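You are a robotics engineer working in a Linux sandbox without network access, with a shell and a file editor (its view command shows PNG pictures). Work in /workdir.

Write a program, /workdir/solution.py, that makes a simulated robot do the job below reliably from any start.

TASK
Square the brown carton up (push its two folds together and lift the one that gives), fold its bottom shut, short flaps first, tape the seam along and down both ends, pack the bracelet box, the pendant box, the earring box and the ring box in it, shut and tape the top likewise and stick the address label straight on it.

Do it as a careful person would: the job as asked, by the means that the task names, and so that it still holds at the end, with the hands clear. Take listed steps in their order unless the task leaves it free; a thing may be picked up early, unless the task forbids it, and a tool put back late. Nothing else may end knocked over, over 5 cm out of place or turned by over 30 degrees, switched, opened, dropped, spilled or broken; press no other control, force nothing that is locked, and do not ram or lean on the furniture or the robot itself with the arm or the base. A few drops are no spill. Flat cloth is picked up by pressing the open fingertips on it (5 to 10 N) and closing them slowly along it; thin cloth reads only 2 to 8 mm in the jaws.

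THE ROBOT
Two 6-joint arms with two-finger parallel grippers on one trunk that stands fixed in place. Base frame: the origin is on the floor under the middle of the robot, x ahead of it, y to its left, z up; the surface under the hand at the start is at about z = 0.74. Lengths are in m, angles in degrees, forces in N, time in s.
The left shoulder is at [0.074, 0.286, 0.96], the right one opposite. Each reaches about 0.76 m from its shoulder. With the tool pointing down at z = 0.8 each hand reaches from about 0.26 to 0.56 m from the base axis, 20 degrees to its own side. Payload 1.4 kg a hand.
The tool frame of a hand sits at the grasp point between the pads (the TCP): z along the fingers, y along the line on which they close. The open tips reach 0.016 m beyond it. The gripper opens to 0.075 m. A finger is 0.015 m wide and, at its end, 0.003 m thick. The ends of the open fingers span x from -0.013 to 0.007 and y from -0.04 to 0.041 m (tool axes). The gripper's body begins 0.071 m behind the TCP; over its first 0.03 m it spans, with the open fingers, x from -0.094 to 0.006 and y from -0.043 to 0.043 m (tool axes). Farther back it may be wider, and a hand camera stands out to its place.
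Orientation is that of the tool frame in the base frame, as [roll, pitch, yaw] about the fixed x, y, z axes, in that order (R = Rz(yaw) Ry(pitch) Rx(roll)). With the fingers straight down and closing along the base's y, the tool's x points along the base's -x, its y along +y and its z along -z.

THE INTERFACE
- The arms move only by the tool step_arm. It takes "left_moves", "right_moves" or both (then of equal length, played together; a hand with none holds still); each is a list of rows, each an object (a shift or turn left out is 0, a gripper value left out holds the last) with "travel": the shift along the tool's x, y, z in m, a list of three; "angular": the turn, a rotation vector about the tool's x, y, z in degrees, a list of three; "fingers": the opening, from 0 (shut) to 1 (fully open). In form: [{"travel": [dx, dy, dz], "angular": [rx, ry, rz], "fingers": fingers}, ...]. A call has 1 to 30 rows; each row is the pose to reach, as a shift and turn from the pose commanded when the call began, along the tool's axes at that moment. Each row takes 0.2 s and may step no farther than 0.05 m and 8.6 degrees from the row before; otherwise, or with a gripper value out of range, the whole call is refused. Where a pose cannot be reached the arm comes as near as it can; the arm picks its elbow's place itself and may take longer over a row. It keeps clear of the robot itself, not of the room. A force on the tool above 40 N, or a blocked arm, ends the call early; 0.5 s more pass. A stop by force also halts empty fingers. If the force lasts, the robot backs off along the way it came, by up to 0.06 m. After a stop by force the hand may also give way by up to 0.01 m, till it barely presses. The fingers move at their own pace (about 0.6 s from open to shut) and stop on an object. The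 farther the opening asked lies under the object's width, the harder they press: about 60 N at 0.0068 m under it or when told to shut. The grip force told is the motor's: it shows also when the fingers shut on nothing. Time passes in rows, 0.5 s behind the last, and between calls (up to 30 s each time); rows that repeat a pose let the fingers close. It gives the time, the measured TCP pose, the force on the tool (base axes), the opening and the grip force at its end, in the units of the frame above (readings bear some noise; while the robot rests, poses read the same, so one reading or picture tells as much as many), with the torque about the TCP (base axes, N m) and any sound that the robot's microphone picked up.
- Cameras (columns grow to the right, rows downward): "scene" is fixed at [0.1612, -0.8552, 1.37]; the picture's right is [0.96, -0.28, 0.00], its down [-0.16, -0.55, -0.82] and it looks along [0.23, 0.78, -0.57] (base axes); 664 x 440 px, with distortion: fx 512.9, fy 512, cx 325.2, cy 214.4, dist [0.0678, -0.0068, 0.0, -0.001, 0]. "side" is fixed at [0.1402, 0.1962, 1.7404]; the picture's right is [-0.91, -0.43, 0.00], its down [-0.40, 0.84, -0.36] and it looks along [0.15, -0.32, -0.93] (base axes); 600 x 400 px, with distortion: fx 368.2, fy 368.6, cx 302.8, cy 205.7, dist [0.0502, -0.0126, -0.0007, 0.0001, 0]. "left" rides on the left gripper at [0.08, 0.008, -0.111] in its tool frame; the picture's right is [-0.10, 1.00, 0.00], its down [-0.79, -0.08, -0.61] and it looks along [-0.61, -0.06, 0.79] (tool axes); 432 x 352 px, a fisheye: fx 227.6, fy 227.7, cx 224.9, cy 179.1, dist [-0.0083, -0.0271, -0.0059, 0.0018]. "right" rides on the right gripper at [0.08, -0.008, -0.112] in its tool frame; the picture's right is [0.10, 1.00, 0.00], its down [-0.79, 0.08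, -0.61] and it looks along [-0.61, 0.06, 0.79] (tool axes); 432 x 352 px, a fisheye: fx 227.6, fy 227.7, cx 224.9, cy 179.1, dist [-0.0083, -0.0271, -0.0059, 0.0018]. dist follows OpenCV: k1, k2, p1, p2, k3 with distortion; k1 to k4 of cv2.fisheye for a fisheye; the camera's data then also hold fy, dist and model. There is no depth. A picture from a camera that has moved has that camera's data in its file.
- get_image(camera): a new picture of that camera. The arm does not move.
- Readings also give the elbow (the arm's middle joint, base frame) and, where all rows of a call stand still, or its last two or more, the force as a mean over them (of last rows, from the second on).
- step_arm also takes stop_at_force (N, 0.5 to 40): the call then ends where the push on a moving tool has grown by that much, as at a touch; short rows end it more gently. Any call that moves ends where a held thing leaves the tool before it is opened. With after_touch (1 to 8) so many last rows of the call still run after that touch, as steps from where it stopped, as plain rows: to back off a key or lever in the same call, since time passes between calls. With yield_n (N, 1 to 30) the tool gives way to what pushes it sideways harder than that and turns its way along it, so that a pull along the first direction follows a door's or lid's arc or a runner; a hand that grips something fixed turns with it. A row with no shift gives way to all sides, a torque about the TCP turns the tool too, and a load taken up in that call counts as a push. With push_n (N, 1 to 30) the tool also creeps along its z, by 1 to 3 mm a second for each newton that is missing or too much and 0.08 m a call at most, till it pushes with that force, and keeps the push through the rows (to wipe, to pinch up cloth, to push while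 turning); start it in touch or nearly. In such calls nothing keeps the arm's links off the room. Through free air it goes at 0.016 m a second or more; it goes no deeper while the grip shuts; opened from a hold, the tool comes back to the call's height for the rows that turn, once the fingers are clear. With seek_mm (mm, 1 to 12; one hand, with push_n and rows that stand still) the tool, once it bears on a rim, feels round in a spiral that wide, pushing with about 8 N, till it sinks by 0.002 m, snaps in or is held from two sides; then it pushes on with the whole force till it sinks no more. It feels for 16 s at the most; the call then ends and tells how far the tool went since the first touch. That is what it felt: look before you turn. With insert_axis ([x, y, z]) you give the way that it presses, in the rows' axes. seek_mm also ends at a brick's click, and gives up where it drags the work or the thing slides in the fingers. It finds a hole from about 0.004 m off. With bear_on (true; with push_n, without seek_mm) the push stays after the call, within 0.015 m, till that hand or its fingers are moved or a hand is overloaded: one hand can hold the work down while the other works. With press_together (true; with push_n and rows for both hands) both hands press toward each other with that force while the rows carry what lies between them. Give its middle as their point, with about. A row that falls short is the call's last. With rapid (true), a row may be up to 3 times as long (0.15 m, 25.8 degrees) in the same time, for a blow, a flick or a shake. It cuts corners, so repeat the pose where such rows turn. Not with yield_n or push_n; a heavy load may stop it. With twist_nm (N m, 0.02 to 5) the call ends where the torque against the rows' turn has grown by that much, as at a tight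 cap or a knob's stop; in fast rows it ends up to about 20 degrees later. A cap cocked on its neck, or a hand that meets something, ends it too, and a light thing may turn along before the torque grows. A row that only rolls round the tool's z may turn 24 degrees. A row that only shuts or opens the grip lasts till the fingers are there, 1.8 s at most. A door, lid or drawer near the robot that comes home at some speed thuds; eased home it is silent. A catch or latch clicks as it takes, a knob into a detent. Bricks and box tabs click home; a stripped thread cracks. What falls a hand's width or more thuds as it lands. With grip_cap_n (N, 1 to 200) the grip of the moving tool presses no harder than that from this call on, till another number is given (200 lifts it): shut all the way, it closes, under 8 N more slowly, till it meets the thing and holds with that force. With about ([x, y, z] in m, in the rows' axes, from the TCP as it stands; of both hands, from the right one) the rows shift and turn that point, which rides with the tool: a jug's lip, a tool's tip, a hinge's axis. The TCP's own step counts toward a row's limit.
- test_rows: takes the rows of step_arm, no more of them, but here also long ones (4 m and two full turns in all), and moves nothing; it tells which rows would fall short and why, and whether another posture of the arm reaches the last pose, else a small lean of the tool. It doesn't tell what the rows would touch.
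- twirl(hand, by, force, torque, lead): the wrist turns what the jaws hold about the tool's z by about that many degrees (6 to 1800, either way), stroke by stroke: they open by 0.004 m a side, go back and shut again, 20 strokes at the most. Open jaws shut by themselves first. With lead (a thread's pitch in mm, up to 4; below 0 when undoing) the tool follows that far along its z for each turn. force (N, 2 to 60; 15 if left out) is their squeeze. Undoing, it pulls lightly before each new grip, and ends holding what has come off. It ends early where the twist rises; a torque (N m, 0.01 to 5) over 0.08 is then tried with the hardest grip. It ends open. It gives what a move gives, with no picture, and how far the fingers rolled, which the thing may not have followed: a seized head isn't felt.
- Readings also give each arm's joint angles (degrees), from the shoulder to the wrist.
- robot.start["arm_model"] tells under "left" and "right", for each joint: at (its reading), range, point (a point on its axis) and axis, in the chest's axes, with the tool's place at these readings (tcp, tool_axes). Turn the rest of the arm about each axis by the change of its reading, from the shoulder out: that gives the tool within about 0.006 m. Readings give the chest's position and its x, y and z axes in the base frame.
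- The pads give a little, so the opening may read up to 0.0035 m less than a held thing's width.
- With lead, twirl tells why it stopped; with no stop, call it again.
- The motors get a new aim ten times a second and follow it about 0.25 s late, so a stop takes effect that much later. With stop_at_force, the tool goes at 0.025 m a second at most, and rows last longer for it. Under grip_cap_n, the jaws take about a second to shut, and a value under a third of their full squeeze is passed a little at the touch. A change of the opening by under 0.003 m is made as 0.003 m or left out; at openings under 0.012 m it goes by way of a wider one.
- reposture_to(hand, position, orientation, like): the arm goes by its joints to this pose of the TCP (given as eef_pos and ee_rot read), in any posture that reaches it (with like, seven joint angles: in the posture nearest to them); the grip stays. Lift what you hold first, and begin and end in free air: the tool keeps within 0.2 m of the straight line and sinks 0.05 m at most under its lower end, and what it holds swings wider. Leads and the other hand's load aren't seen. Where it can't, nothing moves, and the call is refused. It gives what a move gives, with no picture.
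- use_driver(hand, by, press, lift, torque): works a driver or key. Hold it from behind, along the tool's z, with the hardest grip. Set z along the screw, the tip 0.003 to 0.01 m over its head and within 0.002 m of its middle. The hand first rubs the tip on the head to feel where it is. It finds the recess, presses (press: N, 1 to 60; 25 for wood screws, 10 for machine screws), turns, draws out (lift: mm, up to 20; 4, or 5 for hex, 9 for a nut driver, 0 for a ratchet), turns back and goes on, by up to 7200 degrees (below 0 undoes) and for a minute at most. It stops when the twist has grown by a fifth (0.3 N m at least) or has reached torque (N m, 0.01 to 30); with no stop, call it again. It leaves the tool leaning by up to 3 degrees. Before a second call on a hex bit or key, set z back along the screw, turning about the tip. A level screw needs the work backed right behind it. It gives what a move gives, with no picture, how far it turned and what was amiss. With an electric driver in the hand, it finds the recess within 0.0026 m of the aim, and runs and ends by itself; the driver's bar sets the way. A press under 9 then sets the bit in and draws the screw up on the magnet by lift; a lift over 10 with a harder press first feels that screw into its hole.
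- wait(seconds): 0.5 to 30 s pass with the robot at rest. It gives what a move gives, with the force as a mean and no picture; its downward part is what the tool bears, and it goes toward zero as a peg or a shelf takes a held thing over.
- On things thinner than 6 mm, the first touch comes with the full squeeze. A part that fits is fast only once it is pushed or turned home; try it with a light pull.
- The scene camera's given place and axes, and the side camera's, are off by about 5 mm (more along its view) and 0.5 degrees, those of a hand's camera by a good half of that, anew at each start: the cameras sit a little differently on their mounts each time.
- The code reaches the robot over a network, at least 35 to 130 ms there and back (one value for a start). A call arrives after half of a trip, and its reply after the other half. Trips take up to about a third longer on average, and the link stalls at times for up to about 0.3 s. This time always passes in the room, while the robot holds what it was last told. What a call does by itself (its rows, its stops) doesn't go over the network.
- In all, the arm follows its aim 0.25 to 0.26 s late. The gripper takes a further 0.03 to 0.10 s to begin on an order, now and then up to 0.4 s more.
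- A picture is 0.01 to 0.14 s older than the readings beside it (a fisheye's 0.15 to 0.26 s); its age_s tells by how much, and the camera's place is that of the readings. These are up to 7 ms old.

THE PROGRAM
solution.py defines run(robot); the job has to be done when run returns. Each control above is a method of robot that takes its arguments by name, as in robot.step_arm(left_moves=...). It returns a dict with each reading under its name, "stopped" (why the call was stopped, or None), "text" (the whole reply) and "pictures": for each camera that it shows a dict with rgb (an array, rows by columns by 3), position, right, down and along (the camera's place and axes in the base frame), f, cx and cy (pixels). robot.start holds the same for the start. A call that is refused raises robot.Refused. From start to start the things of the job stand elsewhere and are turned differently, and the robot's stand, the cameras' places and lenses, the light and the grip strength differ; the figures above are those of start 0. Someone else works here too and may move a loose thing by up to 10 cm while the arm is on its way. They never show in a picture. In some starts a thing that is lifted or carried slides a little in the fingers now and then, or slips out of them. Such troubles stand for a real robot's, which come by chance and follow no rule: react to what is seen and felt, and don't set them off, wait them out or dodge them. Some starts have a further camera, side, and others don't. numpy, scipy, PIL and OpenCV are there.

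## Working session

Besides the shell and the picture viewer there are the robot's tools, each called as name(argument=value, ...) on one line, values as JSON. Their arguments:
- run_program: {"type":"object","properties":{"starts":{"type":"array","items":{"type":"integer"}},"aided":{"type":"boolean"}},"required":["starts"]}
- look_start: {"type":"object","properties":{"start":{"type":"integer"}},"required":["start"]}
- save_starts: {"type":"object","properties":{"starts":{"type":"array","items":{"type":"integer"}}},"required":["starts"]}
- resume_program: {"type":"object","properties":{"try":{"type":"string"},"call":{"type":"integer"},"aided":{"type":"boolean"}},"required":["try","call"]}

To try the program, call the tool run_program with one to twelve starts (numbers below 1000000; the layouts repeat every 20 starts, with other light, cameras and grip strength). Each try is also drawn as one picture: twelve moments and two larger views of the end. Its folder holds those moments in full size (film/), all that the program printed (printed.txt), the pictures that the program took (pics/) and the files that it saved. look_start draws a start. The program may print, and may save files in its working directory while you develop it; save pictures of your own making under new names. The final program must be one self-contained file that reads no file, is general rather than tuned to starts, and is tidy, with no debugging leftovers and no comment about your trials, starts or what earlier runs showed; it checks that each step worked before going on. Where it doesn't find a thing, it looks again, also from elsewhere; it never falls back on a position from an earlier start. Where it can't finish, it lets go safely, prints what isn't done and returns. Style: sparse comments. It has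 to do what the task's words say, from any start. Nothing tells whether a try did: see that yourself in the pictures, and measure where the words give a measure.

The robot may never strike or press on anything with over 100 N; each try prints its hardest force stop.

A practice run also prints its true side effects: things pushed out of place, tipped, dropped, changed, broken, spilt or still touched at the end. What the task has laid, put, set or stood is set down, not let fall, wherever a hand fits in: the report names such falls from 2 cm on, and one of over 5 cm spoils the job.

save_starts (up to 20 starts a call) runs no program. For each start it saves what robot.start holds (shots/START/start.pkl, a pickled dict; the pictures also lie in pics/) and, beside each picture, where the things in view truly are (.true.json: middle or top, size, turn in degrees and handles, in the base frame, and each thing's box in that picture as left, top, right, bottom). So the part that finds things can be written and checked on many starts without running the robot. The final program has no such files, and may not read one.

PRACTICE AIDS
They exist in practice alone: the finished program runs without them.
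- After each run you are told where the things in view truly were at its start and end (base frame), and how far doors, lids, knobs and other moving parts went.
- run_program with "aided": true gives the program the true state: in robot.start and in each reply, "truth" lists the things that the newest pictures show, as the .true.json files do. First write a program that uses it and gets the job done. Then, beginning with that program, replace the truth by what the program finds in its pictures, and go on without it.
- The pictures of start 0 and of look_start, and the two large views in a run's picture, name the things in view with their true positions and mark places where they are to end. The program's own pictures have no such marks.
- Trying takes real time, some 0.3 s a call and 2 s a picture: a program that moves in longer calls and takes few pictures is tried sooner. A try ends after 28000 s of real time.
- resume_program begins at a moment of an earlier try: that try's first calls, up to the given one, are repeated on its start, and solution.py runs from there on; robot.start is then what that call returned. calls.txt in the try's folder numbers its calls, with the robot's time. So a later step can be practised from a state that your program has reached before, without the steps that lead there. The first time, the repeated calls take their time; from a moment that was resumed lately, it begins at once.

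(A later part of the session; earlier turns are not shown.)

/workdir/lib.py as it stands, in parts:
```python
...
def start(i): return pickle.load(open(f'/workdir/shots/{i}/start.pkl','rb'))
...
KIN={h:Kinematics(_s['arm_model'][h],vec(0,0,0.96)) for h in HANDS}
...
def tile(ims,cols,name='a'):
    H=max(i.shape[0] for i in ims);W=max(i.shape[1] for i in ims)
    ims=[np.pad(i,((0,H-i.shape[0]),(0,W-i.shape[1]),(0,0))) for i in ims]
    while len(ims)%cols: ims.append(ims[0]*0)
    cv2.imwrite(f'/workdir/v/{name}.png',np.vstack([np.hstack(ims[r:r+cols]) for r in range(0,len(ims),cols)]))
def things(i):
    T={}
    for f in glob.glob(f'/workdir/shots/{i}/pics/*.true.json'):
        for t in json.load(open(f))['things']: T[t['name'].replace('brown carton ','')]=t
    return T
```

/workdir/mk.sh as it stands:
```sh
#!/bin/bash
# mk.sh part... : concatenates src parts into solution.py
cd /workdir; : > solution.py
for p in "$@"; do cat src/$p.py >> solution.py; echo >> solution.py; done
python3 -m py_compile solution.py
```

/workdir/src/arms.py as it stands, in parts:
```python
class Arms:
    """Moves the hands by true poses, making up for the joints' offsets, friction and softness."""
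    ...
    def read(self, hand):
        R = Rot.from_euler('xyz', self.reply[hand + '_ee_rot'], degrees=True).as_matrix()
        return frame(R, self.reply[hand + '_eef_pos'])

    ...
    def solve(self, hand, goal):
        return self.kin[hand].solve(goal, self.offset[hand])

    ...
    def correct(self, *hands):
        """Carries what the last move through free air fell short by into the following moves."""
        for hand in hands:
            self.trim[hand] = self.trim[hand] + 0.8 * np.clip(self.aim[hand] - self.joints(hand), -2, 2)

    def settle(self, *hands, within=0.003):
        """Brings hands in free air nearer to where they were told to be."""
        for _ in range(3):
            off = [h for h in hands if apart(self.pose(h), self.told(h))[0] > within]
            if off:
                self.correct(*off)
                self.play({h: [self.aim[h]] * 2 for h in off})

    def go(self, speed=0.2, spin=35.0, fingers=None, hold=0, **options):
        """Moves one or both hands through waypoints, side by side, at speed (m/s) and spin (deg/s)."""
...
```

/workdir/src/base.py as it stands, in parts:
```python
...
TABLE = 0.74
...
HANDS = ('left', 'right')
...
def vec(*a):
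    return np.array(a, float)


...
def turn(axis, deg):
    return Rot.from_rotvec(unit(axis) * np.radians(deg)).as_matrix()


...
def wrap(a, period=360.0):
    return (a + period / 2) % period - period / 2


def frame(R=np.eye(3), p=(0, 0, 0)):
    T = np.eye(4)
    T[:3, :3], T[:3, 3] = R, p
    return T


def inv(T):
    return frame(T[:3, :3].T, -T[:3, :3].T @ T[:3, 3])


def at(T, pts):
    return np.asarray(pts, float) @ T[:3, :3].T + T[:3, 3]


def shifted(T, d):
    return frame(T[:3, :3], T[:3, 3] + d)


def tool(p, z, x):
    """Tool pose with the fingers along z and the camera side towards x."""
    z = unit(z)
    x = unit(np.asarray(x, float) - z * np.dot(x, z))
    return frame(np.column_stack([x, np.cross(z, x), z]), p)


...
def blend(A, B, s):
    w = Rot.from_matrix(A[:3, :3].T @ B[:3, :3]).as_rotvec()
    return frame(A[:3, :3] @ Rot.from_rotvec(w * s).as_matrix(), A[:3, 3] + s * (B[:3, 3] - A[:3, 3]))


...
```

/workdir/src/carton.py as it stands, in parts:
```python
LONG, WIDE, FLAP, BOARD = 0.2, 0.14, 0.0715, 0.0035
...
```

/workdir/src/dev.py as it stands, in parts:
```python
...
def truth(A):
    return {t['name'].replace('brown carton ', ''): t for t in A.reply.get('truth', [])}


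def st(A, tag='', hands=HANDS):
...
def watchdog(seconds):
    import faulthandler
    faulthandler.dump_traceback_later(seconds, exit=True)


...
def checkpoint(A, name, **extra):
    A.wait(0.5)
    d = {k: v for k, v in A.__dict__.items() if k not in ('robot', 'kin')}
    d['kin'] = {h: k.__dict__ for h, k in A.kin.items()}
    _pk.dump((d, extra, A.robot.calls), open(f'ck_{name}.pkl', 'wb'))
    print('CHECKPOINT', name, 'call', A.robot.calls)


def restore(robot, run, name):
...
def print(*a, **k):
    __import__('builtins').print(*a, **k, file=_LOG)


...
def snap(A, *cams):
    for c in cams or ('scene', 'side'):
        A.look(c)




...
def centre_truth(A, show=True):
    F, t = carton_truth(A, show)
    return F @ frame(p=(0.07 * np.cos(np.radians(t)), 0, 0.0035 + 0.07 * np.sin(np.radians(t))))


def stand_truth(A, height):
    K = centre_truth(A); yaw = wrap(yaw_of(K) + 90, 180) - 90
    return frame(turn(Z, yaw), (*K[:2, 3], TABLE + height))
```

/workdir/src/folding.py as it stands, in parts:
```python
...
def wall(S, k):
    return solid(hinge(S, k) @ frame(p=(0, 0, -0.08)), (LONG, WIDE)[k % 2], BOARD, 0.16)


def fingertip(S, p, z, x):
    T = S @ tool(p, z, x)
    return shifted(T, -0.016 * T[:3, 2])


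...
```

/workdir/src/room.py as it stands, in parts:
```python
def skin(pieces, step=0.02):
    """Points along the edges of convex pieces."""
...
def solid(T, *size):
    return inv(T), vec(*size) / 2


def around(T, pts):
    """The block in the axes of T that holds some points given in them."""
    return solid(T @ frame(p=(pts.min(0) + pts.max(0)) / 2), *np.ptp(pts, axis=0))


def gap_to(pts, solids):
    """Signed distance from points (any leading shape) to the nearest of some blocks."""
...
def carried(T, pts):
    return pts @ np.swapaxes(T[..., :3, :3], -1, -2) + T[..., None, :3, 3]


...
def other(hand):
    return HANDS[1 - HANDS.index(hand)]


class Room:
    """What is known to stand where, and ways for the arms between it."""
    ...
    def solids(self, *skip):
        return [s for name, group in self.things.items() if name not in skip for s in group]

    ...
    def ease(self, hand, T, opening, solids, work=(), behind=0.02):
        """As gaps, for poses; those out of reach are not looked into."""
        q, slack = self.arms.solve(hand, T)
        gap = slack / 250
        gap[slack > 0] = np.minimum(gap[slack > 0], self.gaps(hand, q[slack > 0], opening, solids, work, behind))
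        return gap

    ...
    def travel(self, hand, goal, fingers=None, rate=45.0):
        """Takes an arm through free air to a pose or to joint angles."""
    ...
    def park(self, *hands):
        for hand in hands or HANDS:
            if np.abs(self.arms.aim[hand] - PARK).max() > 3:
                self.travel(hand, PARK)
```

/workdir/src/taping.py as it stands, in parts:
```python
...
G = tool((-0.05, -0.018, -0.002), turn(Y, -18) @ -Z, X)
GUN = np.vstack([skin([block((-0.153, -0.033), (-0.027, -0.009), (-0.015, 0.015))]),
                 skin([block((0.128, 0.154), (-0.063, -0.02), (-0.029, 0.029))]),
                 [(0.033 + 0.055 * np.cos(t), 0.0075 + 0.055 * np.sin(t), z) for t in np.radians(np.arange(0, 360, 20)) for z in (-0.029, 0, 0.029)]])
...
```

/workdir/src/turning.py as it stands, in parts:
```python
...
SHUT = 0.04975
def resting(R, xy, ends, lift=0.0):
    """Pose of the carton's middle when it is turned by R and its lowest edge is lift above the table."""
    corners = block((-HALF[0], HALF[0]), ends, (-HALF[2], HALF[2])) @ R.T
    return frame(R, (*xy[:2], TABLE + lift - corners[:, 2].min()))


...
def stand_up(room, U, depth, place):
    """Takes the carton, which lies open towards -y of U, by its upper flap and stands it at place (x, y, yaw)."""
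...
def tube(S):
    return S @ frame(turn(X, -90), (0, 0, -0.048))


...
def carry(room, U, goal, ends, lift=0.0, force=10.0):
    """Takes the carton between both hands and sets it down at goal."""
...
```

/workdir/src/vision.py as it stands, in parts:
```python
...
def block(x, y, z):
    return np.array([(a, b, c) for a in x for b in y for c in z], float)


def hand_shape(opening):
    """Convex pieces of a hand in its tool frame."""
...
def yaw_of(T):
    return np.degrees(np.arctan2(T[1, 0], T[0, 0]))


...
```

View /workdir/v/a.png

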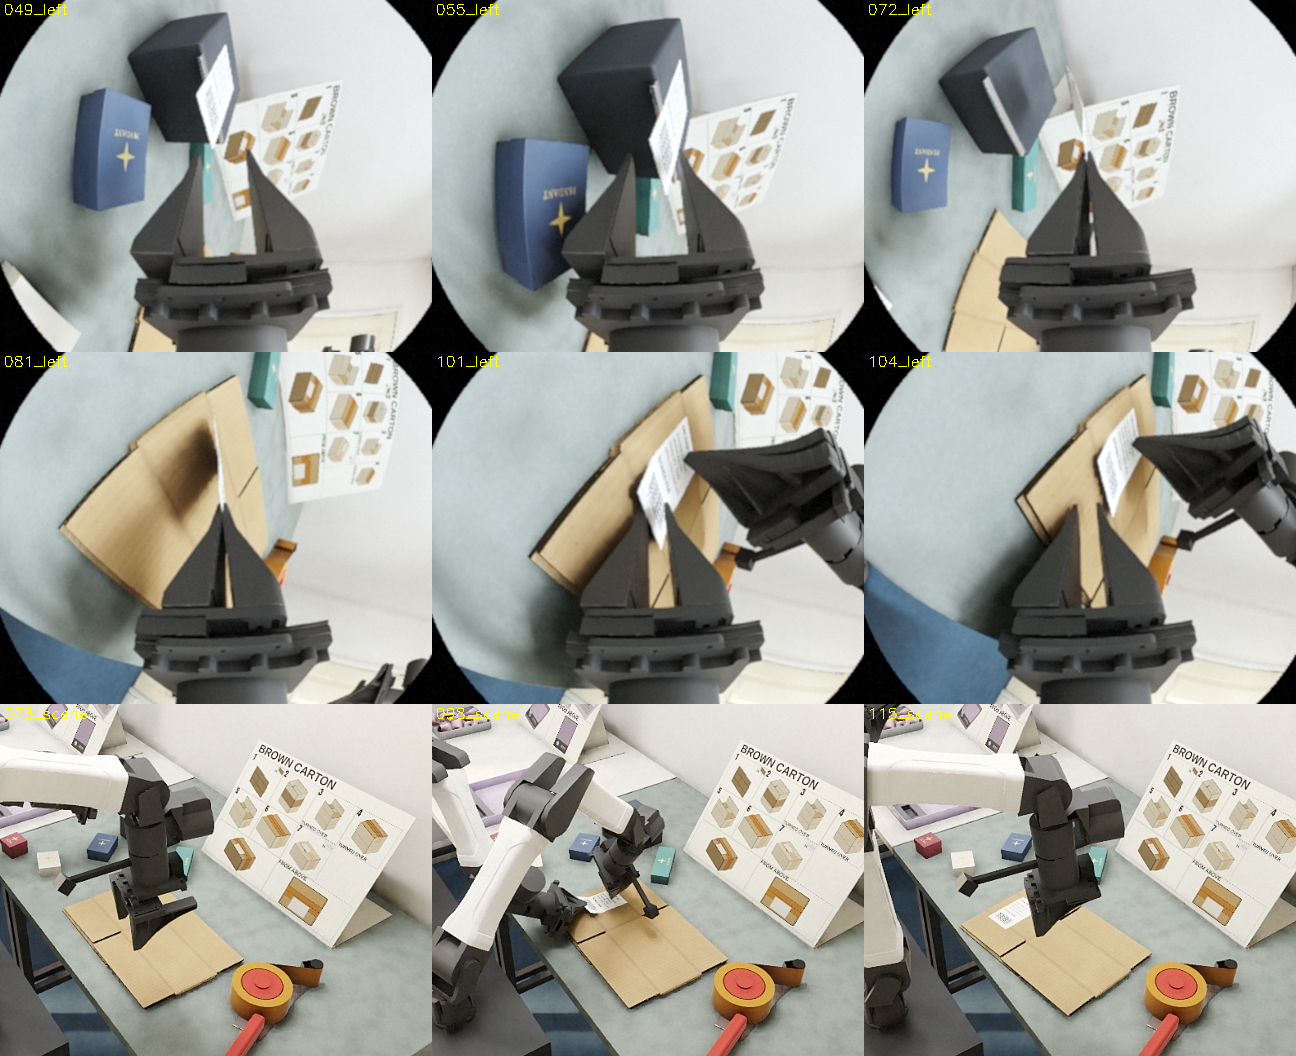

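```bash
cd /workdir
cat > src/packing.py <<'E'
BOXES = {'bracelet': vec(0.12, 0.042, 0.026), 'pendant': vec(0.08, 0.056, 0.03),
         'earring': vec(0.066, 0.052, 0.028), 'ring': vec(0.05, 0.05, 0.038)}
SLOTS = {'bracelet': (-0.031, 0.037), 'pendant': (-0.045, -0.033), 'earring': (0.045, -0.035), 'ring': (0.063, 0.035)}
FLOOR = 0.0075


def box_grips(name, tilts):
    """Tool poses, seen from a box, with the jaws across it and the fingertips well below its top."""
    length, width, height = BOXES[name]
    reach = max(length / 2 - 0.024, 0.0)
    return np.array([fingertip(frame(turn(Z, yaw)), (s, 0, height / 2 - 0.019), turn(Y, -tilt) @ -Z, X)
                     for yaw in range(0, 360, 90 if length == width else 180) for tilt in tilts
                     for s in np.unique(np.clip((-0.025, 0, 0.025), -reach, reach))])


def leaning(grips, leans):
    """The grips leant to either side about the box's length, one row of them for each lean."""
    rolls = np.array([[frame(turn(np.cross(G[:3, 1], Z), lean)) for G in grips] for lean in leans])
    return rolls @ grips


def table_poses(B, grips):
    """Poses above, just above and at a box on the table."""
    poses = np.repeat((B @ grips)[..., None, :, :], 3, -3)
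    poses[..., 0, :3, 3] += 0.045 * Z - 0.03 * poses[..., 0, :3, 2]
    poses[..., 1, :3, 3] += 0.032 * Z
    return poses


def pack_plans(room, S, name, opening):
    """For each grip, the right hand's poses from above the mouth S down to the box's place, and the room that they leave."""
    size, grips = BOXES[name], box_grips(name, (10, 20, 30))
    grips = grips[:len(grips) * 2 // (4 if size[0] == size[1] else 2) // 2]
    x, y = SLOTS[name]
    floor = frame(S[:3, :3], (*S[:2, 3], TABLE + FLOOR))
    card = [f(S, k) for f in (flap, wall) for k in range(4)]
    corners = block(*np.outer(size, (-0.5, 0.5)))
    ways = [(yaw, lean, drop, inset) for yaw in (0, 180) for lean in (8, 14, 20) for drop in (0.003, 0.011) for inset in (0, 0.004)]
    paths = []
    for yaw, lean, drop, inset in ways:
        R = turn(X, np.sign(y) * lean) @ turn(Z, yaw)
        low = drop - (corners @ R.T)[:, 2].min()
        places = [frame(turn(X, np.sign(y) * lean * share) @ turn(Z, yaw), (x * along, (y - np.sign(y) * inset) * across, low + up))
                  for share, along, across, up in ((0.3, 0.7, 0.2, 0.19), (0.3, 0.8, 0.2, 0.12), (0.6, 1, 0.55, 0.055), (1, 1, 1, 0.03), (1, 1, 1, 0))]
        paths.append(floor @ np.array(places) @ grips[:, None])
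    paths = np.array(paths)
    gaps = room.ease('right', paths, opening, room.solids('carton', *BOXES) + card).min(-1)
    scores = gaps - vec(*[drop / 4 + inset / 2 + lean / 8000 for _, lean, drop, inset in ways])[:, None]
    best, each = scores.argmax(0), np.arange(len(grips))
    print('pack', name, [(ways[b], round(g, 3)) for b, g in zip(best, gaps[best, each])])
    return grips, paths[best, each], gaps[best, each]
E
cat > t.py <<'E'
exec(open('lib.py').read())
for p in ('turning','folding','taping','packing'): exec(open(f'src/{p}.py').read())
class R0: start=start(0)
A=Arms(R0); room=Room(A); print=P
P(KIN['right'].limits.T)
for i in range(20):
    s=start(i); P(i,{c:np.round(s['pictures'][c]['position'],2).tolist() for c in ('scene','side')},s['pictures']['scene']['rgb'].shape[:2],round(s['pictures']['scene']['f']))
import time
for xy,yaw in (((0.36,-0.15),-65),((0.36,-0.15),-90),((0.40,-0.15),-75)):
    S=frame(turn(Z,yaw),(*xy,TABLE+0.0995)); P(xy,yaw)
    for n in BOXES: t=time.time(); pack_plans(room,S,n,BOXES[n][1]+0.006)
P(time.time()-t)
E
python3 t.py | sed 's/np.float64//g' | cut -c1-260
```

```text
[[-148.  -88.    2.  -88.    2. -118.]
 [ 173.  118.  175.   88.  178.  118.]]
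0 {'scene': [0.16, -0.86, 1.37], 'side': [0.14, 0.2, 1.74]} (440, 664) 513
1 {'scene': [0.66, 0.56, 1.59], 'side': [0.18, 0.28, 2.12]} (440, 664) 585
2 {'scene': [0.72, 0.38, 1.56], 'side': [0.16, 0.22, 1.75]} (440, 664) 573
3 {'scene': [0.12, -0.65, 1.56], 'side': [0.11, 0.28, 1.79]} (440, 664) 468
4 {'scene': [0.04, 0.51, 1.66], 'side': [-0.06, 0.02, 2.14]} (440, 664) 594
5 {'scene': [0.24, -0.73, 1.44], 'side': [0.54, -0.12, 1.8]} (440, 664) 590
6 {'scene': [0.38, -0.7, 1.39], 'side': [0.67, 0.15, 1.72]} (440, 664) 594
7 {'scene': [0.07, -0.66, 1.55], 'side': [0.02, -0.05, 2.14]} (440, 664) 530
8 {'scene': [0.07, -0.9, 1.84], 'side': [0.14, 0.23, 1.83]} (440, 664) 594
9 {'scene': [0.21, -0.49, 1.6], 'side': [0.55, -0.02, 1.77]} (440, 664) 513
10 {'scene': [0.01, -0.73, 1.48], 'side': [0.16, -0.03, 1.78]} (440, 664) 534
11 {'scene': [0.15, 0.57, 1.69], 'side': [0.22, -0.03, 1.89]} (440, 664) 439
12 {'scene': [0.14, -0.62, 1.5], 'side': [0.15, 0.28, 1.81]} (440, 664) 494
13 {'scene': [0.14, 0.63, 1.5], 'side': [0.52, 0.03, 1.77]} (440, 664) 549
14 {'scene': [-0.04, -1.0, 1.64], 'side': [0.11, 0.15, 1.78]} (440, 664) 594
15 {'scene': [0.67, 0.58, 1.65], 'side': [0.03, 0.06, 1.81]} (440, 664) 594
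16 {'scene': [0.03, -0.83, 1.38], 'side': [0.22, -0.18, 1.81]} (440, 664) 546
17 {'scene': [-0.07, -0.96, 1.61], 'side': [0.19, 0.29, 1.86]} (440, 664) 594
18 {'scene': [0.09, -0.68, 1.44], 'side': [0.21, -0.04, 1.78]} (440, 664) 594
19 {'scene': [0.2, 0.55, 1.69], 'side': [0.17, 0.06, 2.2]} (440, 664) 407
(0.36, -0.15) -65
pack bracelet [((180, 14, 0.003, 0), (-0.002)), ((180, 14, 0.003, 0), (-0.002)), ((180, 14, 0.003, 0), (-0.002)), ((0, 8, 0.003, 0), (-0.002)), ((0, 8, 0.011, 0), (-0.005)), ((180, 20, 0.003, 0), (-0.002)), ((0, 8, 0.003, 0), (-0.002)), ((0, 8, 0.003, 0), (-0.
pack pendant [((0, 8, 0.003, 0), (-0.001)), ((180, 8, 0.011, 0), (-0.001)), ((180, 8, 0.011, 0), (-0.001)), ((0, 8, 0.003, 0), (-0.001)), ((0, 8, 0.003, 0), (-0.001)), ((0, 8, 0.011, 0), (-0.004)), ((0, 8, 0.003, 0), (-0.002)), ((0, 8, 0.003, 0), (-0.002)), ((
pack earring [((180, 8, 0.011, 0), (-0.001)), ((0, 8, 0.011, 0), (-0.001)), ((0, 8, 0.011, 0), (-0.001)), ((180, 8, 0.003, 0), (-0.002)), ((180, 8, 0.003, 0), (-0.001)), ((180, 8, 0.003, 0), (-0.002)), ((180, 8, 0.003, 0), (-0.001)), ((180, 8, 0.003, 0), (-0.0
pack ring [((0, 20, 0.003, 0.004), (0.003)), ((0, 20, 0.003, 0.004), (0.003)), ((0, 20, 0.003, 0.004), (0.003)), ((180, 8, 0.003, 0), (-0.001)), ((180, 8, 0.003, 0), (-0.002)), ((180, 8, 0.003, 0), (-0.001)), ((180, 8, 0.003, 0), (-0.002)), ((180, 8, 0.003, 0)
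(0.36, -0.15) -90
pack bracelet [((180, 14, 0.003, 0), (-0.002)), ((180, 14, 0.003, 0), (-0.002)), ((180, 14, 0.003, 0), (-0.002)), ((0, 20, 0.003, 0), (-0.007)), ((0, 8, 0.003, 0), (-0.008)), ((180, 20, 0.003, 0), (-0.002)), ((180, 20, 0.011, 0), (-0.02)), ((0, 20, 0.003, 0), 
pack pendant [((180, 8, 0.003, 0), (-0.001)), ((180, 8, 0.003, 0), (-0.001)), ((180, 8, 0.003, 0), (-0.001)), ((180, 8, 0.011, 0), (-0.007)), ((180, 8, 0.011, 0), (-0.002)), ((180, 8, 0.011, 0), (-0.001)), ((180, 8, 0.003, 0), (-0.04)), ((180, 8, 0.003, 0), (-
pack earring [((0, 8, 0.003, 0), (-0.002)), ((0, 8, 0.003, 0), (-0.001)), ((0, 8, 0.003, 0), (-0.001)), ((180, 8, 0.003, 0), (-0.002)), ((180, 8, 0.003, 0), (-0.001)), ((180, 8, 0.003, 0), (-0.005)), ((180, 8, 0.003, 0), (-0.001)), ((180, 8, 0.003, 0), (-0.001
pack ring [((0, 20, 0.003, 0.004), (0.003)), ((0, 20, 0.003, 0.004), (0.003)), ((0, 20, 0.003, 0.004), (0.003)), ((180, 8, 0.003, 0), (-0.001)), ((180, 8, 0.003, 0), (-0.002)), ((180, 8, 0.003, 0), (-0.001)), ((180, 8, 0.003, 0), (-0.002)), ((180, 8, 0.003, 0)
(0.4, -0.15) -75
pack bracelet [((180, 14, 0.003, 0), (-0.002)), ((180, 14, 0.003, 0), (-0.002)), ((180, 14, 0.003, 0), (-0.002)), ((0, 8, 0.003, 0), (-0.002)), ((0, 8, 0.011, 0), (-0.005)), ((180, 20, 0.003, 0), (-0.002)), ((0, 20, 0.003, 0), (-0.006)), ((0, 14, 0.003, 0), (-
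pack pendant [((0, 8, 0.003, 0), (-0.001)), ((0, 8, 0.011, 0), (-0.001)), ((180, 8, 0.011, 0), (-0.001)), ((180, 8, 0.011, 0), (-0.014)), ((180, 8, 0.003, 0), (-0.008)), ((180, 8, 0.003, 0), (-0.008)), ((180, 8, 0.003, 0), (-0.04)), ((180, 8, 0.003, 0), (-0.02
pack earring [((180, 8, 0.011, 0), (-0.001)), ((0, 8, 0.011, 0), (-0.001)), ((0, 8, 0.011, 0), (-0.001)), ((180, 8, 0.003, 0), (-0.002)), ((180, 8, 0.003, 0), (-0.001)), ((180, 8, 0.003, 0), (-0.002)), ((180, 8, 0.003, 0), (-0.001)), ((180, 8, 0.003, 0), (-0.0
pack ring [((0, 20, 0.003, 0.004), (0.003)), ((0, 20, 0.003, 0.004), (0.003)), ((0, 20, 0.003, 0.004), (0.003)), ((180, 8, 0.003, 0), (-0.001)), ((180, 8, 0.003, 0), (-0.002)), ((180, 8, 0.003, 0), (-0.001)), ((180, 8, 0.003, 0), (-0.002)), ((180, 8, 0.003, 0)
0.23424148559570312
```

```bash
cd /workdir; cat > t.py <<'E'
exec(open('lib.py').read())
for p in ('turning','folding','taping','packing'): exec(open(f'src/{p}.py').read())
def inside(pts):
    g=np.minimum(0.1-np.abs(pts[...,0]),0.07-np.abs(pts[...,1]))
    over=np.maximum(pts[...,2]-0.1715,0)
    return np.where(over>0,np.hypot(np.maximum(g,0),over),g)
for name,xs in (('pendant',(0,0.025,0.045)),('bracelet',(0,0.03)),('ring',(0.03,0.045,0.063)),('earring',(0.03,0.045))):
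    size=BOXES[name]; sk=skin(hand_shape(size[1]+0.004),0.006); corners=block(*np.outer(size,(-.5,.5)))
    for x in xs:
        row=[]
        for y in (0,0.012,0.02,0.028,0.035):
            best=(-1,)
            for lean in range(0,27,3):
                R=turn(X,lean); low=0.0075+0.004-(corners@R.T)[:,2].min()
                for tilt in (0,7,14,21,28):
                    for s in (-0.025,-0.012,0,0.012,0.025):
                        if abs(s)>size[0]/2-0.012: continue
                        T=frame(R,(x,y,low))@fingertip(np.eye(4),(s,0,size[2]/2-0.017),turn(Y,-tilt)@-Z,X)
                        best=max(best,(round(inside(at(T,sk)).min()*1000),lean,tilt,s))
            row.append(best)
        P(name,x,*row)
E
python3 t.py | sed 's/np.float64//g' | cut -c1-260
```

```text
pendant 0 (4, 3, 14, 0.025) (4, 15, 14, 0.025) (4, 21, 14, 0.025) (4, 24, 14, 0.025) (1, 24, 7, 0.012)
pendant 0.025 (4, 3, 14, 0) (4, 15, 14, 0) (4, 21, 14, 0) (4, 24, 14, 0) (0, 24, 7, -0.012)
pendant 0.045 (6, 3, 28, 0.025) (4, 12, 28, 0.025) (2, 21, 21, 0) (1, 24, 14, -0.025) (-1,)
bracelet 0 (4, 9, 14, 0.025) (4, 18, 14, 0.025) (4, 21, 14, 0.025) (4, 21, 14, 0.025) (4, 24, 14, 0.025)
bracelet 0.03 (4, 0, 21, 0.012) (4, 0, 21, 0.012) (3, 9, 21, 0.012) (0, 18, 21, 0.012) (-1, 24, 14, 0)
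ring 0.03 (8, 3, 21, 0.012) (7, 9, 21, 0.012) (5, 15, 21, 0.012) (2, 24, 21, 0.012) (-1, 24, 14, 0)
ring 0.045 (11, 3, 21, 0) (8, 12, 21, 0) (5, 18, 21, 0) (2, 24, 21, 0) (-1,)
ring 0.063 (10, 3, 28, 0.012) (8, 12, 28, 0.012) (5, 15, 21, -0.012) (1, 21, 21, -0.012) (-1,)
earring 0.03 (4, 6, 21, 0.012) (4, 6, 21, 0.012) (2, 15, 21, 0.012) (-1, 24, 21, 0.012) (-1, 24, 14, 0)
earring 0.045 (2, 9, 21, 0) (2, 18, 21, 0) (2, 21, 21, 0) (1, 24, 21, 0) (-1,)
```

```bash
cd /workdir; cat > src/packing.py <<'E'
BOXES = {'pendant': vec(0.08, 0.056, 0.03), 'earring': vec(0.066, 0.052, 0.028),
         'bracelet': vec(0.12, 0.042, 0.026), 'ring': vec(0.05, 0.05, 0.038)}
SLOTS = {'pendant': (-0.047, 0.01), 'earring': (0.05, 0.01), 'bracelet': (-0.032, -0.02), 'ring': (0.062, -0.017)}
FLOOR, RIM = 0.0075, 0.1715


def cuboid(size):
    return block(*np.outer(size, (-0.5, 0.5)))


def box_grip(name, yaw, tilt, shift, lean=0):
    """Tool pose, seen from a box, with the jaws across its upper half."""
    R = turn(X, lean) @ turn(Y, -tilt)
    return fingertip(frame(turn(Z, yaw)), (shift, 0, BOXES[name][2] / 2 - 0.016), R @ -Z, R @ X)


def box_turns(name):
    return range(0, 360, 90 if BOXES[name][0] == BOXES[name][1] else 180)


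def table_poses(poses):
    """From poses at a box on the table: those well above it, just above it and at it."""
    poses = np.repeat(poses[..., None, :, :], 3, -3)
    poses[..., 0, :3, 3] += 0.05 * Z - 0.02 * poses[..., 0, :3, 2]
    poses[..., 1, :3, 3] += 0.03 * Z
    return poses


def in_carton(poses, opening):
    """Room between the hand and the open carton, for poses seen from the middle of its foot."""
    pts = carried(poses, skin(hand_shape(opening), 0.008))
    aside, over = (vec(LONG, WIDE) / 2 - np.abs(pts[..., :2])).min(-1), pts[..., 2] - RIM
    return np.where(over > 0, np.hypot(np.maximum(aside, 0), over), aside).min(-1)


def pack_plan(room, foot, name):
    """How to hold a box (tilt and shift) and the right hand's pose that sets it down in the carton."""
    size, (x, y) = BOXES[name], SLOTS[name]
    ways = [(tilt, shift, lean) for tilt in (17, 21, 25, 29) for lean in (4, 8, 12, 16)
            for shift in (-0.012, -0.006, 0, 0.006, 0.012, 0.02, 0.028) if abs(shift) < size[0] / 2 - 0.015]
    poses = []
    for tilt, shift, lean in ways:
        R = turn(X, np.sign(y) * lean) @ turn(Z, 90 - 90 * np.sign(x))
        low = FLOOR + 0.038 - 0.85 * size[2] - (cuboid(size) @ R.T)[:, 2].min() - 0.004
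        poses.append(frame(R, (x, y, low)) @ box_grip(name, 0, tilt, shift))
    poses = np.array(poses)
    reach = np.min([room.arms.solve('right', foot @ frame(p=up * Z) @ poses)[1] for up in (0, 0.18)], 0)
    gaps = np.minimum(in_carton(poses, size[1] + 0.006), reach / 300)
    best = np.argmax(gaps - [abs(shift) / 12 + lean / 8000 for _, shift, lean in ways])
    print('pack_plan', name, ways[best], round(gaps[best], 4), round(reach[best]))
    return ways[best][:2], poses[best]


def shove_poses(name):
    """A shut fingertip comes down beside a box in the carton and pushes it to the far wall."""
    x, y = SLOTS[name]
    width, poses = BOXES[name][1], []
    for across, lean in ((y - width / 2 - 0.016, -12), (WIDE / 2 - width - 0.005, 8)):
        R = turn(X, lean) @ turn(Z, 90 - 90 * np.sign(x)) @ turn(Y, -26)
        poses.append(fingertip(np.eye(4), (0.065 * np.sign(x), across, 0.025), R @ -Z, R @ X))
    return poses


def free_cells(room):
    return np.array([(x, y) for x in np.arange(0.3, 0.6, 0.03) for y in np.arange(-0.3, 0.28, 0.03)])


def reachable(room, hand, poses, name):
    """Room for a hand at table poses (any leading shape) round the named box."""
    return room.ease(hand, table_poses(poses), 0.075, room.solids(name), behind=0.0).min(-1)


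def relay_plan(room, name, B, places, worth):
    """The hand, grip and place (of some with their worth) that suit best to move a box over the table."""
    size, best = BOXES[name], (-1.0,)
    holds = [(yaw, tilt, shift) for yaw in box_turns(name) for tilt in range(-50, 51, 10)
             for shift in np.unique(np.clip((-0.025, 0, 0.025), 0.028 - size[0] / 2, size[0] / 2 - 0.028) if size[0] > 0.07 else [0])]
    for hand in HANDS:
        for lean in (0, -12, 12, -24, 24):
            gaps = np.minimum(reachable(room, hand, B @ np.array([box_grip(name, *h, lean) for h in holds]), name), 0.014)
            gaps -= [abs(tilt) / 10000 + abs(shift) / 10 + abs(lean) / 4000 for _, tilt, shift in holds]
            for i in np.argsort(-gaps)[:6]:
                if gaps[i] > best[0] and gaps[i] > -0.008:
                    scores = np.minimum(reachable(room, hand, places @ box_grip(name, *holds[i]), name) + worth, gaps[i]) + worth / 4
                    j = scores.argmax()
                    if scores[j] > best[0]:
                        best = scores[j], hand, B @ box_grip(name, *holds[i], lean), box_grip(name, *holds[i]), places[j]
    return best


def take(room, hand, name, pose, grip):
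    arms = room.arms
    above, near, pose = table_poses(pose)
    room.travel(hand, above, 0.075)
    arms.go(**{hand: near}, speed=0.08, hold=1)
    arms.settle(hand)
    arms.go(**{hand: pose}, speed=0.05, hold=1); st(arms, 'at', [hand])
    arms.grip(hand, 0, grip_cap_n=30); st(arms, 'grip', [hand])
    room.things.pop(name)
    room.held[hand] = at(inv(grip), skin([cuboid(BOXES[name])]))
    arms.go(**{hand: above}, speed=0.08, hold=1); st(arms, 'lifted', [hand])


def put(room, hand, name, B, grip):
    arms = room.arms
    above, near, pose = table_poses(B @ grip)
    room.travel(hand, above)
    arms.go(**{hand: shifted(pose, 0.015 * Z)}, speed=0.08, hold=1)
    arms.settle(hand)
    arms.go(**{hand: pose}, speed=0.04, hold=1); st(arms, 'put', [hand])
    arms.grip(hand, 0.075)
    room.held[hand] = np.zeros((0, 3))
    arms.go(**{hand: [near, above]}, speed=0.1)
    room.things[name] = [solid(B, *BOXES[name])]


def stow(room, foot, name, pose):
    arms, width = room.arms, BOXES[name][1]
    up = lambda T, height: foot @ shifted(T, height * Z)
    room.travel('right', up(pose, 0.18))
    arms.settle('right')
    for height in (0.1, 0.03):
        arms.go(right=up(pose, height), speed=0.07, hold=1); st(arms, 'down', ['right'])
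        arms.correct('right')
    arms.go(right=up(pose, 0), speed=0.04, hold=1); st(arms, 'in', ['right']); snap(arms, 'right', 'side'); box_truth(arms, foot)
    arms.grip('right', width + 0.008)
    room.held['right'] = np.zeros((0, 3))
    arms.go(right=up(pose, 0.03), speed=0.06, hold=1); box_truth(arms, foot)
    if SLOTS[name][1] > 0:
        pose, end = shove_poses(name); print('shove', in_carton(np.array([pose, end]), 0.0))
        arms.grip('right', 0)
        arms.go(right=up(pose, 0.03), speed=0.05, hold=1)
        arms.settle('right')
        arms.go(right=[up(pose, 0), up(end, 0)], speed=0.04, spin=20, hold=1); st(arms, 'shoved', ['right']); box_truth(arms, foot)
        pose = blend(pose, end, 0.6)
        arms.go(right=up(pose, 0), speed=0.05, spin=20)
    arms.go(right=up(pose, 0.18), speed=0.1, hold=1); snap(arms, 'right', 'side'); box_truth(arms, foot)


def pack(room, foot, name, find):
    hold, pose = pack_plan(room, foot, name)
    grips = np.array([box_grip(name, yaw, *hold) for yaw in box_turns(name)])
    for _ in range(3):
        B = find(name)
        gaps = reachable(room, 'right', B @ grips, name); print(name, 'direct', gaps)
        if gaps.max() > 0.006:
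            take(room, 'right', name, B @ grips[gaps.argmax()], grips[gaps.argmax()])
            return stow(room, foot, name, pose)
        places = np.array([frame(turn(Z, yaw), (*p, B[2, 3])) for p in free_cells(room) for yaw in range(0, 180, 15)])
        places = places[gap_to(carried(places, skin([cuboid(BOXES[name])])), room.solids(name)).min(-1) > 0.025]
        worth = np.minimum(reachable(room, 'right', places[:, None] @ grips, name).max(-1), 0.03) - 0.03
        places, worth = places[worth > -0.022], worth[worth > -0.022]
        places = np.concatenate([places @ frame(turn(Z, yaw)) for yaw in (0, 180)])
        plan = relay_plan(room, name, B, places, np.tile(worth, 2) / 4); print('relay', len(places), plan[:2], plan[-1][:3, 3], yaw_of(plan[-1]))
        score, hand, pick, grip, place = plan
        room.park(other(hand))
        take(room, hand, name, pick, grip)
        put(room, hand, name, place, grip)
        room.park(hand)
E
cat >> src/dev.py <<'E'


def shut_hull(S,h,up=0.0): return [solid(S@frame(p=(0,0,(up-h)/2)),0.207,0.147,h+up)]


def true_box(A, name):
    t = truth(A).get(name + ' box')
    if t is None: return None
    return getattr(A, 'M', np.eye(4)) @ frame(turn(Z, t['yaw'] + (90 if t['size'][1] > t['size'][0] else 0)), t['centre'])


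def box_truth(A, foot):
    out = []
    try: K = inv(foot) @ centre_truth(A, False); out.append(f"carton {np.round(K[:2,3]*1000)} {wrap(yaw_of(K),180):.0f}")
    except Exception: pass
    for n in BOXES:
        B = true_box(A, n)
        if B is not None and np.abs((inv(foot) @ B)[:2, 3]).max() < 0.11:
            B = inv(foot) @ B; out.append(f"{n} {np.round(B[:3,3]*1000)} y{wrap(yaw_of(B),180):.0f} t{truth(A)[n+' box']['tilt']}")
    print('    ', *out)
E
cat > t.py <<'E'
exec(open('lib.py').read())
for p in ('turning','folding','taping','packing'): exec(open(f'src/{p}.py').read())
class R0: start=start(0)
A=Arms(R0); room=Room(A); print=P
import time
for xy,yaw in (((0.36,-0.15),-65),((0.38,-0.15),-75),((0.36,-0.15),-90)):
    S=frame(turn(Z,yaw),(*xy,TABLE)); P(xy,yaw)
    for n in BOXES: t=time.time(); pack_plan(room,S,n)
    for n in ('pendant','earring'): p=np.array(shove_poses(n)); P(in_carton(p,0.0), A.solve('right',S@p)[1], A.solve('right',S@frame(p=0.18*Z)@p)[1])
P(time.time()-t)
E
python3 t.py | sed 's/np.float64//g' | cut -c1-260
```

```text
(0.36, -0.15) -65
pack_plan pendant (21, 0, 8) 0.0053 25
pack_plan earring (21, -0.006, 8) 0.0072 23
pack_plan bracelet (17, 0, 12) 0.0049 2
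pack_plan ring (21, -0.006, 12) 0.0044 2
[-0.0045  0.0018] [36.3516 36.8387] [ 7.9734 28.6378]
[-0.0045  0.0018] [39.5199 40.2166] [ 6.2848 26.6186]
(0.38, -0.15) -75
pack_plan pendant (21, 0, 8) 0.0053 28
pack_plan earring (21, -0.006, 8) 0.0072 18
pack_plan bracelet (17, 0, 12) 0.0049 4
pack_plan ring (21, 0, 8) 0.0018 2
[-0.0045  0.0018] [26.6215 26.58  ] [11.5121 26.58  ]
[-0.0045  0.0018] [34.8534 49.0934] [ 0.7363 20.4275]
(0.36, -0.15) -90
pack_plan pendant (21, 0, 8) 0.0053 10
pack_plan earring (21, -0.006, 8) 0.0072 11
pack_plan bracelet (17, 0, 12) 0.0049 12
pack_plan ring (17, -0.006, 4) -0.0002 4
[-0.0045  0.0018] [8.0489 8.3877] [8.0489 8.3877]
[-0.0045  0.0018] [30.1493 47.5651] [-3.7458 12.0669]
0.012628316879272461
```

```bash
cd /workdir; python3 - <<'E'
s=open('src/packing.py').read()
s=s.replace("(0.065 * np.sign(x), across, 0.025)","(0.05 * np.sign(x), across, 0.025)")
s=s.replace("""    reach = np.min([room.arms.solve('right', foot @ frame(p=up * Z) @ poses)[1] for up in (0, 0.18)], 0)
""","""    reach = room.arms.solve('right', foot @ frame(p=0.03 * Z) @ poses)[1]
""")
s=s.replace("""    room.travel('right', up(pose, 0.18))
    arms.settle('right')
    for height in (0.1, 0.03):
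        arms.go(right=up(pose, height), speed=0.07, hold=1); st(arms, 'down', ['right'])
        arms.correct('right')
""","""    middle = tool(pose[:3, 3] * (1, 0, 1), pose[:3, 2] * (1, 0, 1), pose[:3, 0] * (1, 0, 1))
    room.travel('right', up(middle, 0.17))
    arms.settle('right')
    for T in (up(middle, 0.09), up(pose, 0.03)):
        arms.go(right=T, speed=0.07, hold=1); st(arms, 'down', ['right'])
        arms.correct('right')
""")
s=s.replace("arms.go(right=up(pose, 0.18), speed=0.1, hold=1)","arms.go(right=[up(pose, 0.03), up(middle, 0.09), up(middle, 0.17)], speed=0.1, hold=1)")
open('src/packing.py','w').write(s)
E
cat > src/x.py <<'E'
def run(robot):
    watchdog(1500)
    A,e=restore(robot,'060_start17','turned'); room=Room(A); H=0.1675
    def see(up):
        snap(A,'side'); S=stand_truth(A,H); room.things['carton']=shut_hull(S,H,up); return S
    def find(name):
        snap(A,'side'); B=true_box(A,name); room.things[name]=[solid(B,*BOXES[name])]; return B
    S=see(0)
    for n in BOXES: find(n)
    t=truth(A)['address label']; L=A.M@frame(turn(Z,t['yaw']+90),t['centre'])
    room.things['feeder']=[solid(L@frame(p=(0.02,0,-0.0375)),0.142,0.12,0.075)]
    room.things['gun']=[around(A.M@frame(turn(Z,21),(0.509,-0.485,0.769)),GUN)]
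    ends=(-SHUT,0.1195)
    goal=resting(turn(Z,-90)@turn(X,-180),(0.43,-0.14),ends)
    carry(room,tube(S),goal,ends,0.015); room.park(); snap(A,'side','scene'); K=centre_truth(A); checkpoint(A,'lying')
    print('K',np.round(K,2),'goal',np.round(goal,2))
    U=frame(turn(Z,wrap(yaw_of(K)+90,180)-90),K[:3,3])
    stand_up(room,U,SHUT,(0.36,-0.15,-65)); H=0.0995; S=see(0.072); checkpoint(A,'open')
    for n in BOXES:
        S=see(0.072)
        pack(room,frame(S[:3,:3],(*S[:2,3],TABLE)),n,find); room.park()
    S=see(0.072); checkpoint(A,'packed')
E
./mk.sh base arms vision survey room carton turning folding taping packing dev x
```

```text
(no output)
```

resume_program(try="060_start17", call=336, aided=true)

```text
start 17: the program crashed; ended at 794 s after 133 calls; force stops 9, the hardest at 48 N; side effects: parcel pendant on the floor; parcel earring is still touched; parcel pendant was dropped, not set down; picture: runs/063_start17/film.png
truly, at the start (base frame, m): brown carton middle [0.468, -0.131, 0.742], turned -91.0 degrees; bracelet box middle [0.666, -0.05, 0.753], turned 44.0 degrees; brown carton inside top [0.426, -0.131, 0.813], turned -91.0 degrees; pendant box middle [0.543, 0.116, 0.755], turned 130.0 degrees; earring box middle [0.398, 0.126, 0.754], turned -22.0 degrees; ring box middle [0.356, 0.236, 0.759], turned -83.0 degrees; address label middle [0.639, 0.101, 0.815], turned -88.0 degrees; brown carton front bottom flap middle [0.384, -0.13, 0.742], turned to 0.0 degrees (shut 90.0, open 0.0); brown carton left bottom flap middle [0.389, -0.1, 0.748], turned to 0.0 degrees (shut 90.0, open 0.0); brown carton back bottom flap middle [0.382, -0.27, 0.751], turned to 0.0 degrees (shut 90.0, open 0.0); care box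 middle [0.475, 0.455, 0.755], turned -90.0 degrees; brown carton left wall middle [0.469, -0.101, 0.748], turned to 2.0 degrees (shut 90.0, open 0.0); brown carton right bottom flap middle [0.386, -0.3, 0.744], turned to -0.0 degrees (shut 90.0, open 0.0); brown carton back wall middle [0.466, -0.271, 0.751], turned to 178.0 degrees (shut 90.0, open 0.0); brown carton right wall middle [0.466, -0.302, 0.744], turned to 2.0 degrees (shut 90.0, open 0.0); brown carton left top flap middle [0.549, -0.103, 0.748], turned to 0.0 degrees (shut 90.0, open 0.0)
truly, at the end (base frame, m): brown carton middle [0.394, -0.195, 0.859], turned -116.0 degrees; bracelet box middle [0.666, -0.05, 0.753], turned 44.0 degrees; brown carton inside top [0.459, -0.226, 0.901], turned -116.0 degrees; earring box middle [0.287, -0.389, 0.98], turned -111.0 degrees; ring box middle [0.356, 0.236, 0.759], turned -83.0 degrees; address label middle [0.639, 0.101, 0.815], turned -88.0 degrees; brown carton right bottom flap middle [0.43, -0.289, 0.903], turned to 90.0 degrees (shut 90.0, open 0.0); brown carton right wall middle [0.413, -0.321, 0.858], turned to 87.3 degrees (shut 90.0, open 0.0); brown carton front bottom flap middle [0.427, -0.21, 0.906], turned to 90.3 degrees (shut 90.0, open 0.0); brown carton right top flap middle [0.413, -0.32, 0.779], turned to 1.4 degrees (shut 90.0, open 0.0); brown carton back bottom flap middle [0.488, -0.248, 0.907], turned to 90.0 degrees (shut 90.0, open 0.0); care box middle [0.475, 0.455, 0.755], turned -90.0 degrees; brown carton back wall middle [0.52, -0.264, 0.858], turned to 92.7 degrees (shut 90.0, open 0.0); brown carton left bottom flap middle [0.485, -0.169, 0.903], turned to 90.0 degrees (shut 90.0, open 0.0); brown carton front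 top flap middle [0.39, -0.193, 0.775], turned to -7.3 degrees (shut 90.0, open 0.0); red tape gun middle [0.504, -0.478, 0.769], turned 31.0 degrees
truly, parts that move: brown carton front bottom flap turns from 90 (shut) to 0 (open) degrees: 0 at the start, 0 to 90.3 on the way, 90.3 at the end; brown carton left bottom flap turns from 90 (shut) to 0 (open) degrees: 0 at the start, 0 to 90 on the way, 90 at the end; brown carton back bottom flap turns from 90 (shut) to 0 (open) degrees: 0 at the start, 0 to 90.3 on the way, 90 at the end; brown carton left wall turns from 90 (shut) to 0 (open) degrees: 2 at the start, 2 to 87.3 on the way, 87.3 at the end; brown carton right bottom flap turns from 90 (shut) to 0 (open) degrees: -0 at the start, -0 to 90 on the way, 90 at the end; brown carton back wall turns from 90 (shut) to 0 (open) degrees: 178 at the start, 92.7 to 178 on the way, 92.7 at the end; brown carton right wall turns from 90 (shut) to 0 (open) degrees: 2 at the start, 2 to 87.3 on the way, 87.3 at the end; brown carton left top flap turns from 90 (shut) to 0 (open) degrees: 0 at the start, 0 to 1.3 on the way, 1.1 at the end
Traceback (most recent call last):
  File "solution.py", line 1438, in run
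    pack(room,frame(S[:3,:3],(*S[:2,3],TABLE)),n,find); room.park()
    ~~~~^^^^^^^^^^^^^^^^^^^^^^^^^^^^^^^^^^^^^^^^^^^^^^
  File "solution.py", line 1261, in pack
    plan = relay_plan(room, name, B, places, np.tile(worth, 2) / 4); print('relay', len(places), plan[:2], plan[-1][:3, 3], yaw_of(plan[-1]))
                                                                                                           ~~~~~~~~^^^^^^^
TypeError: 'float' object is not subscriptable
```

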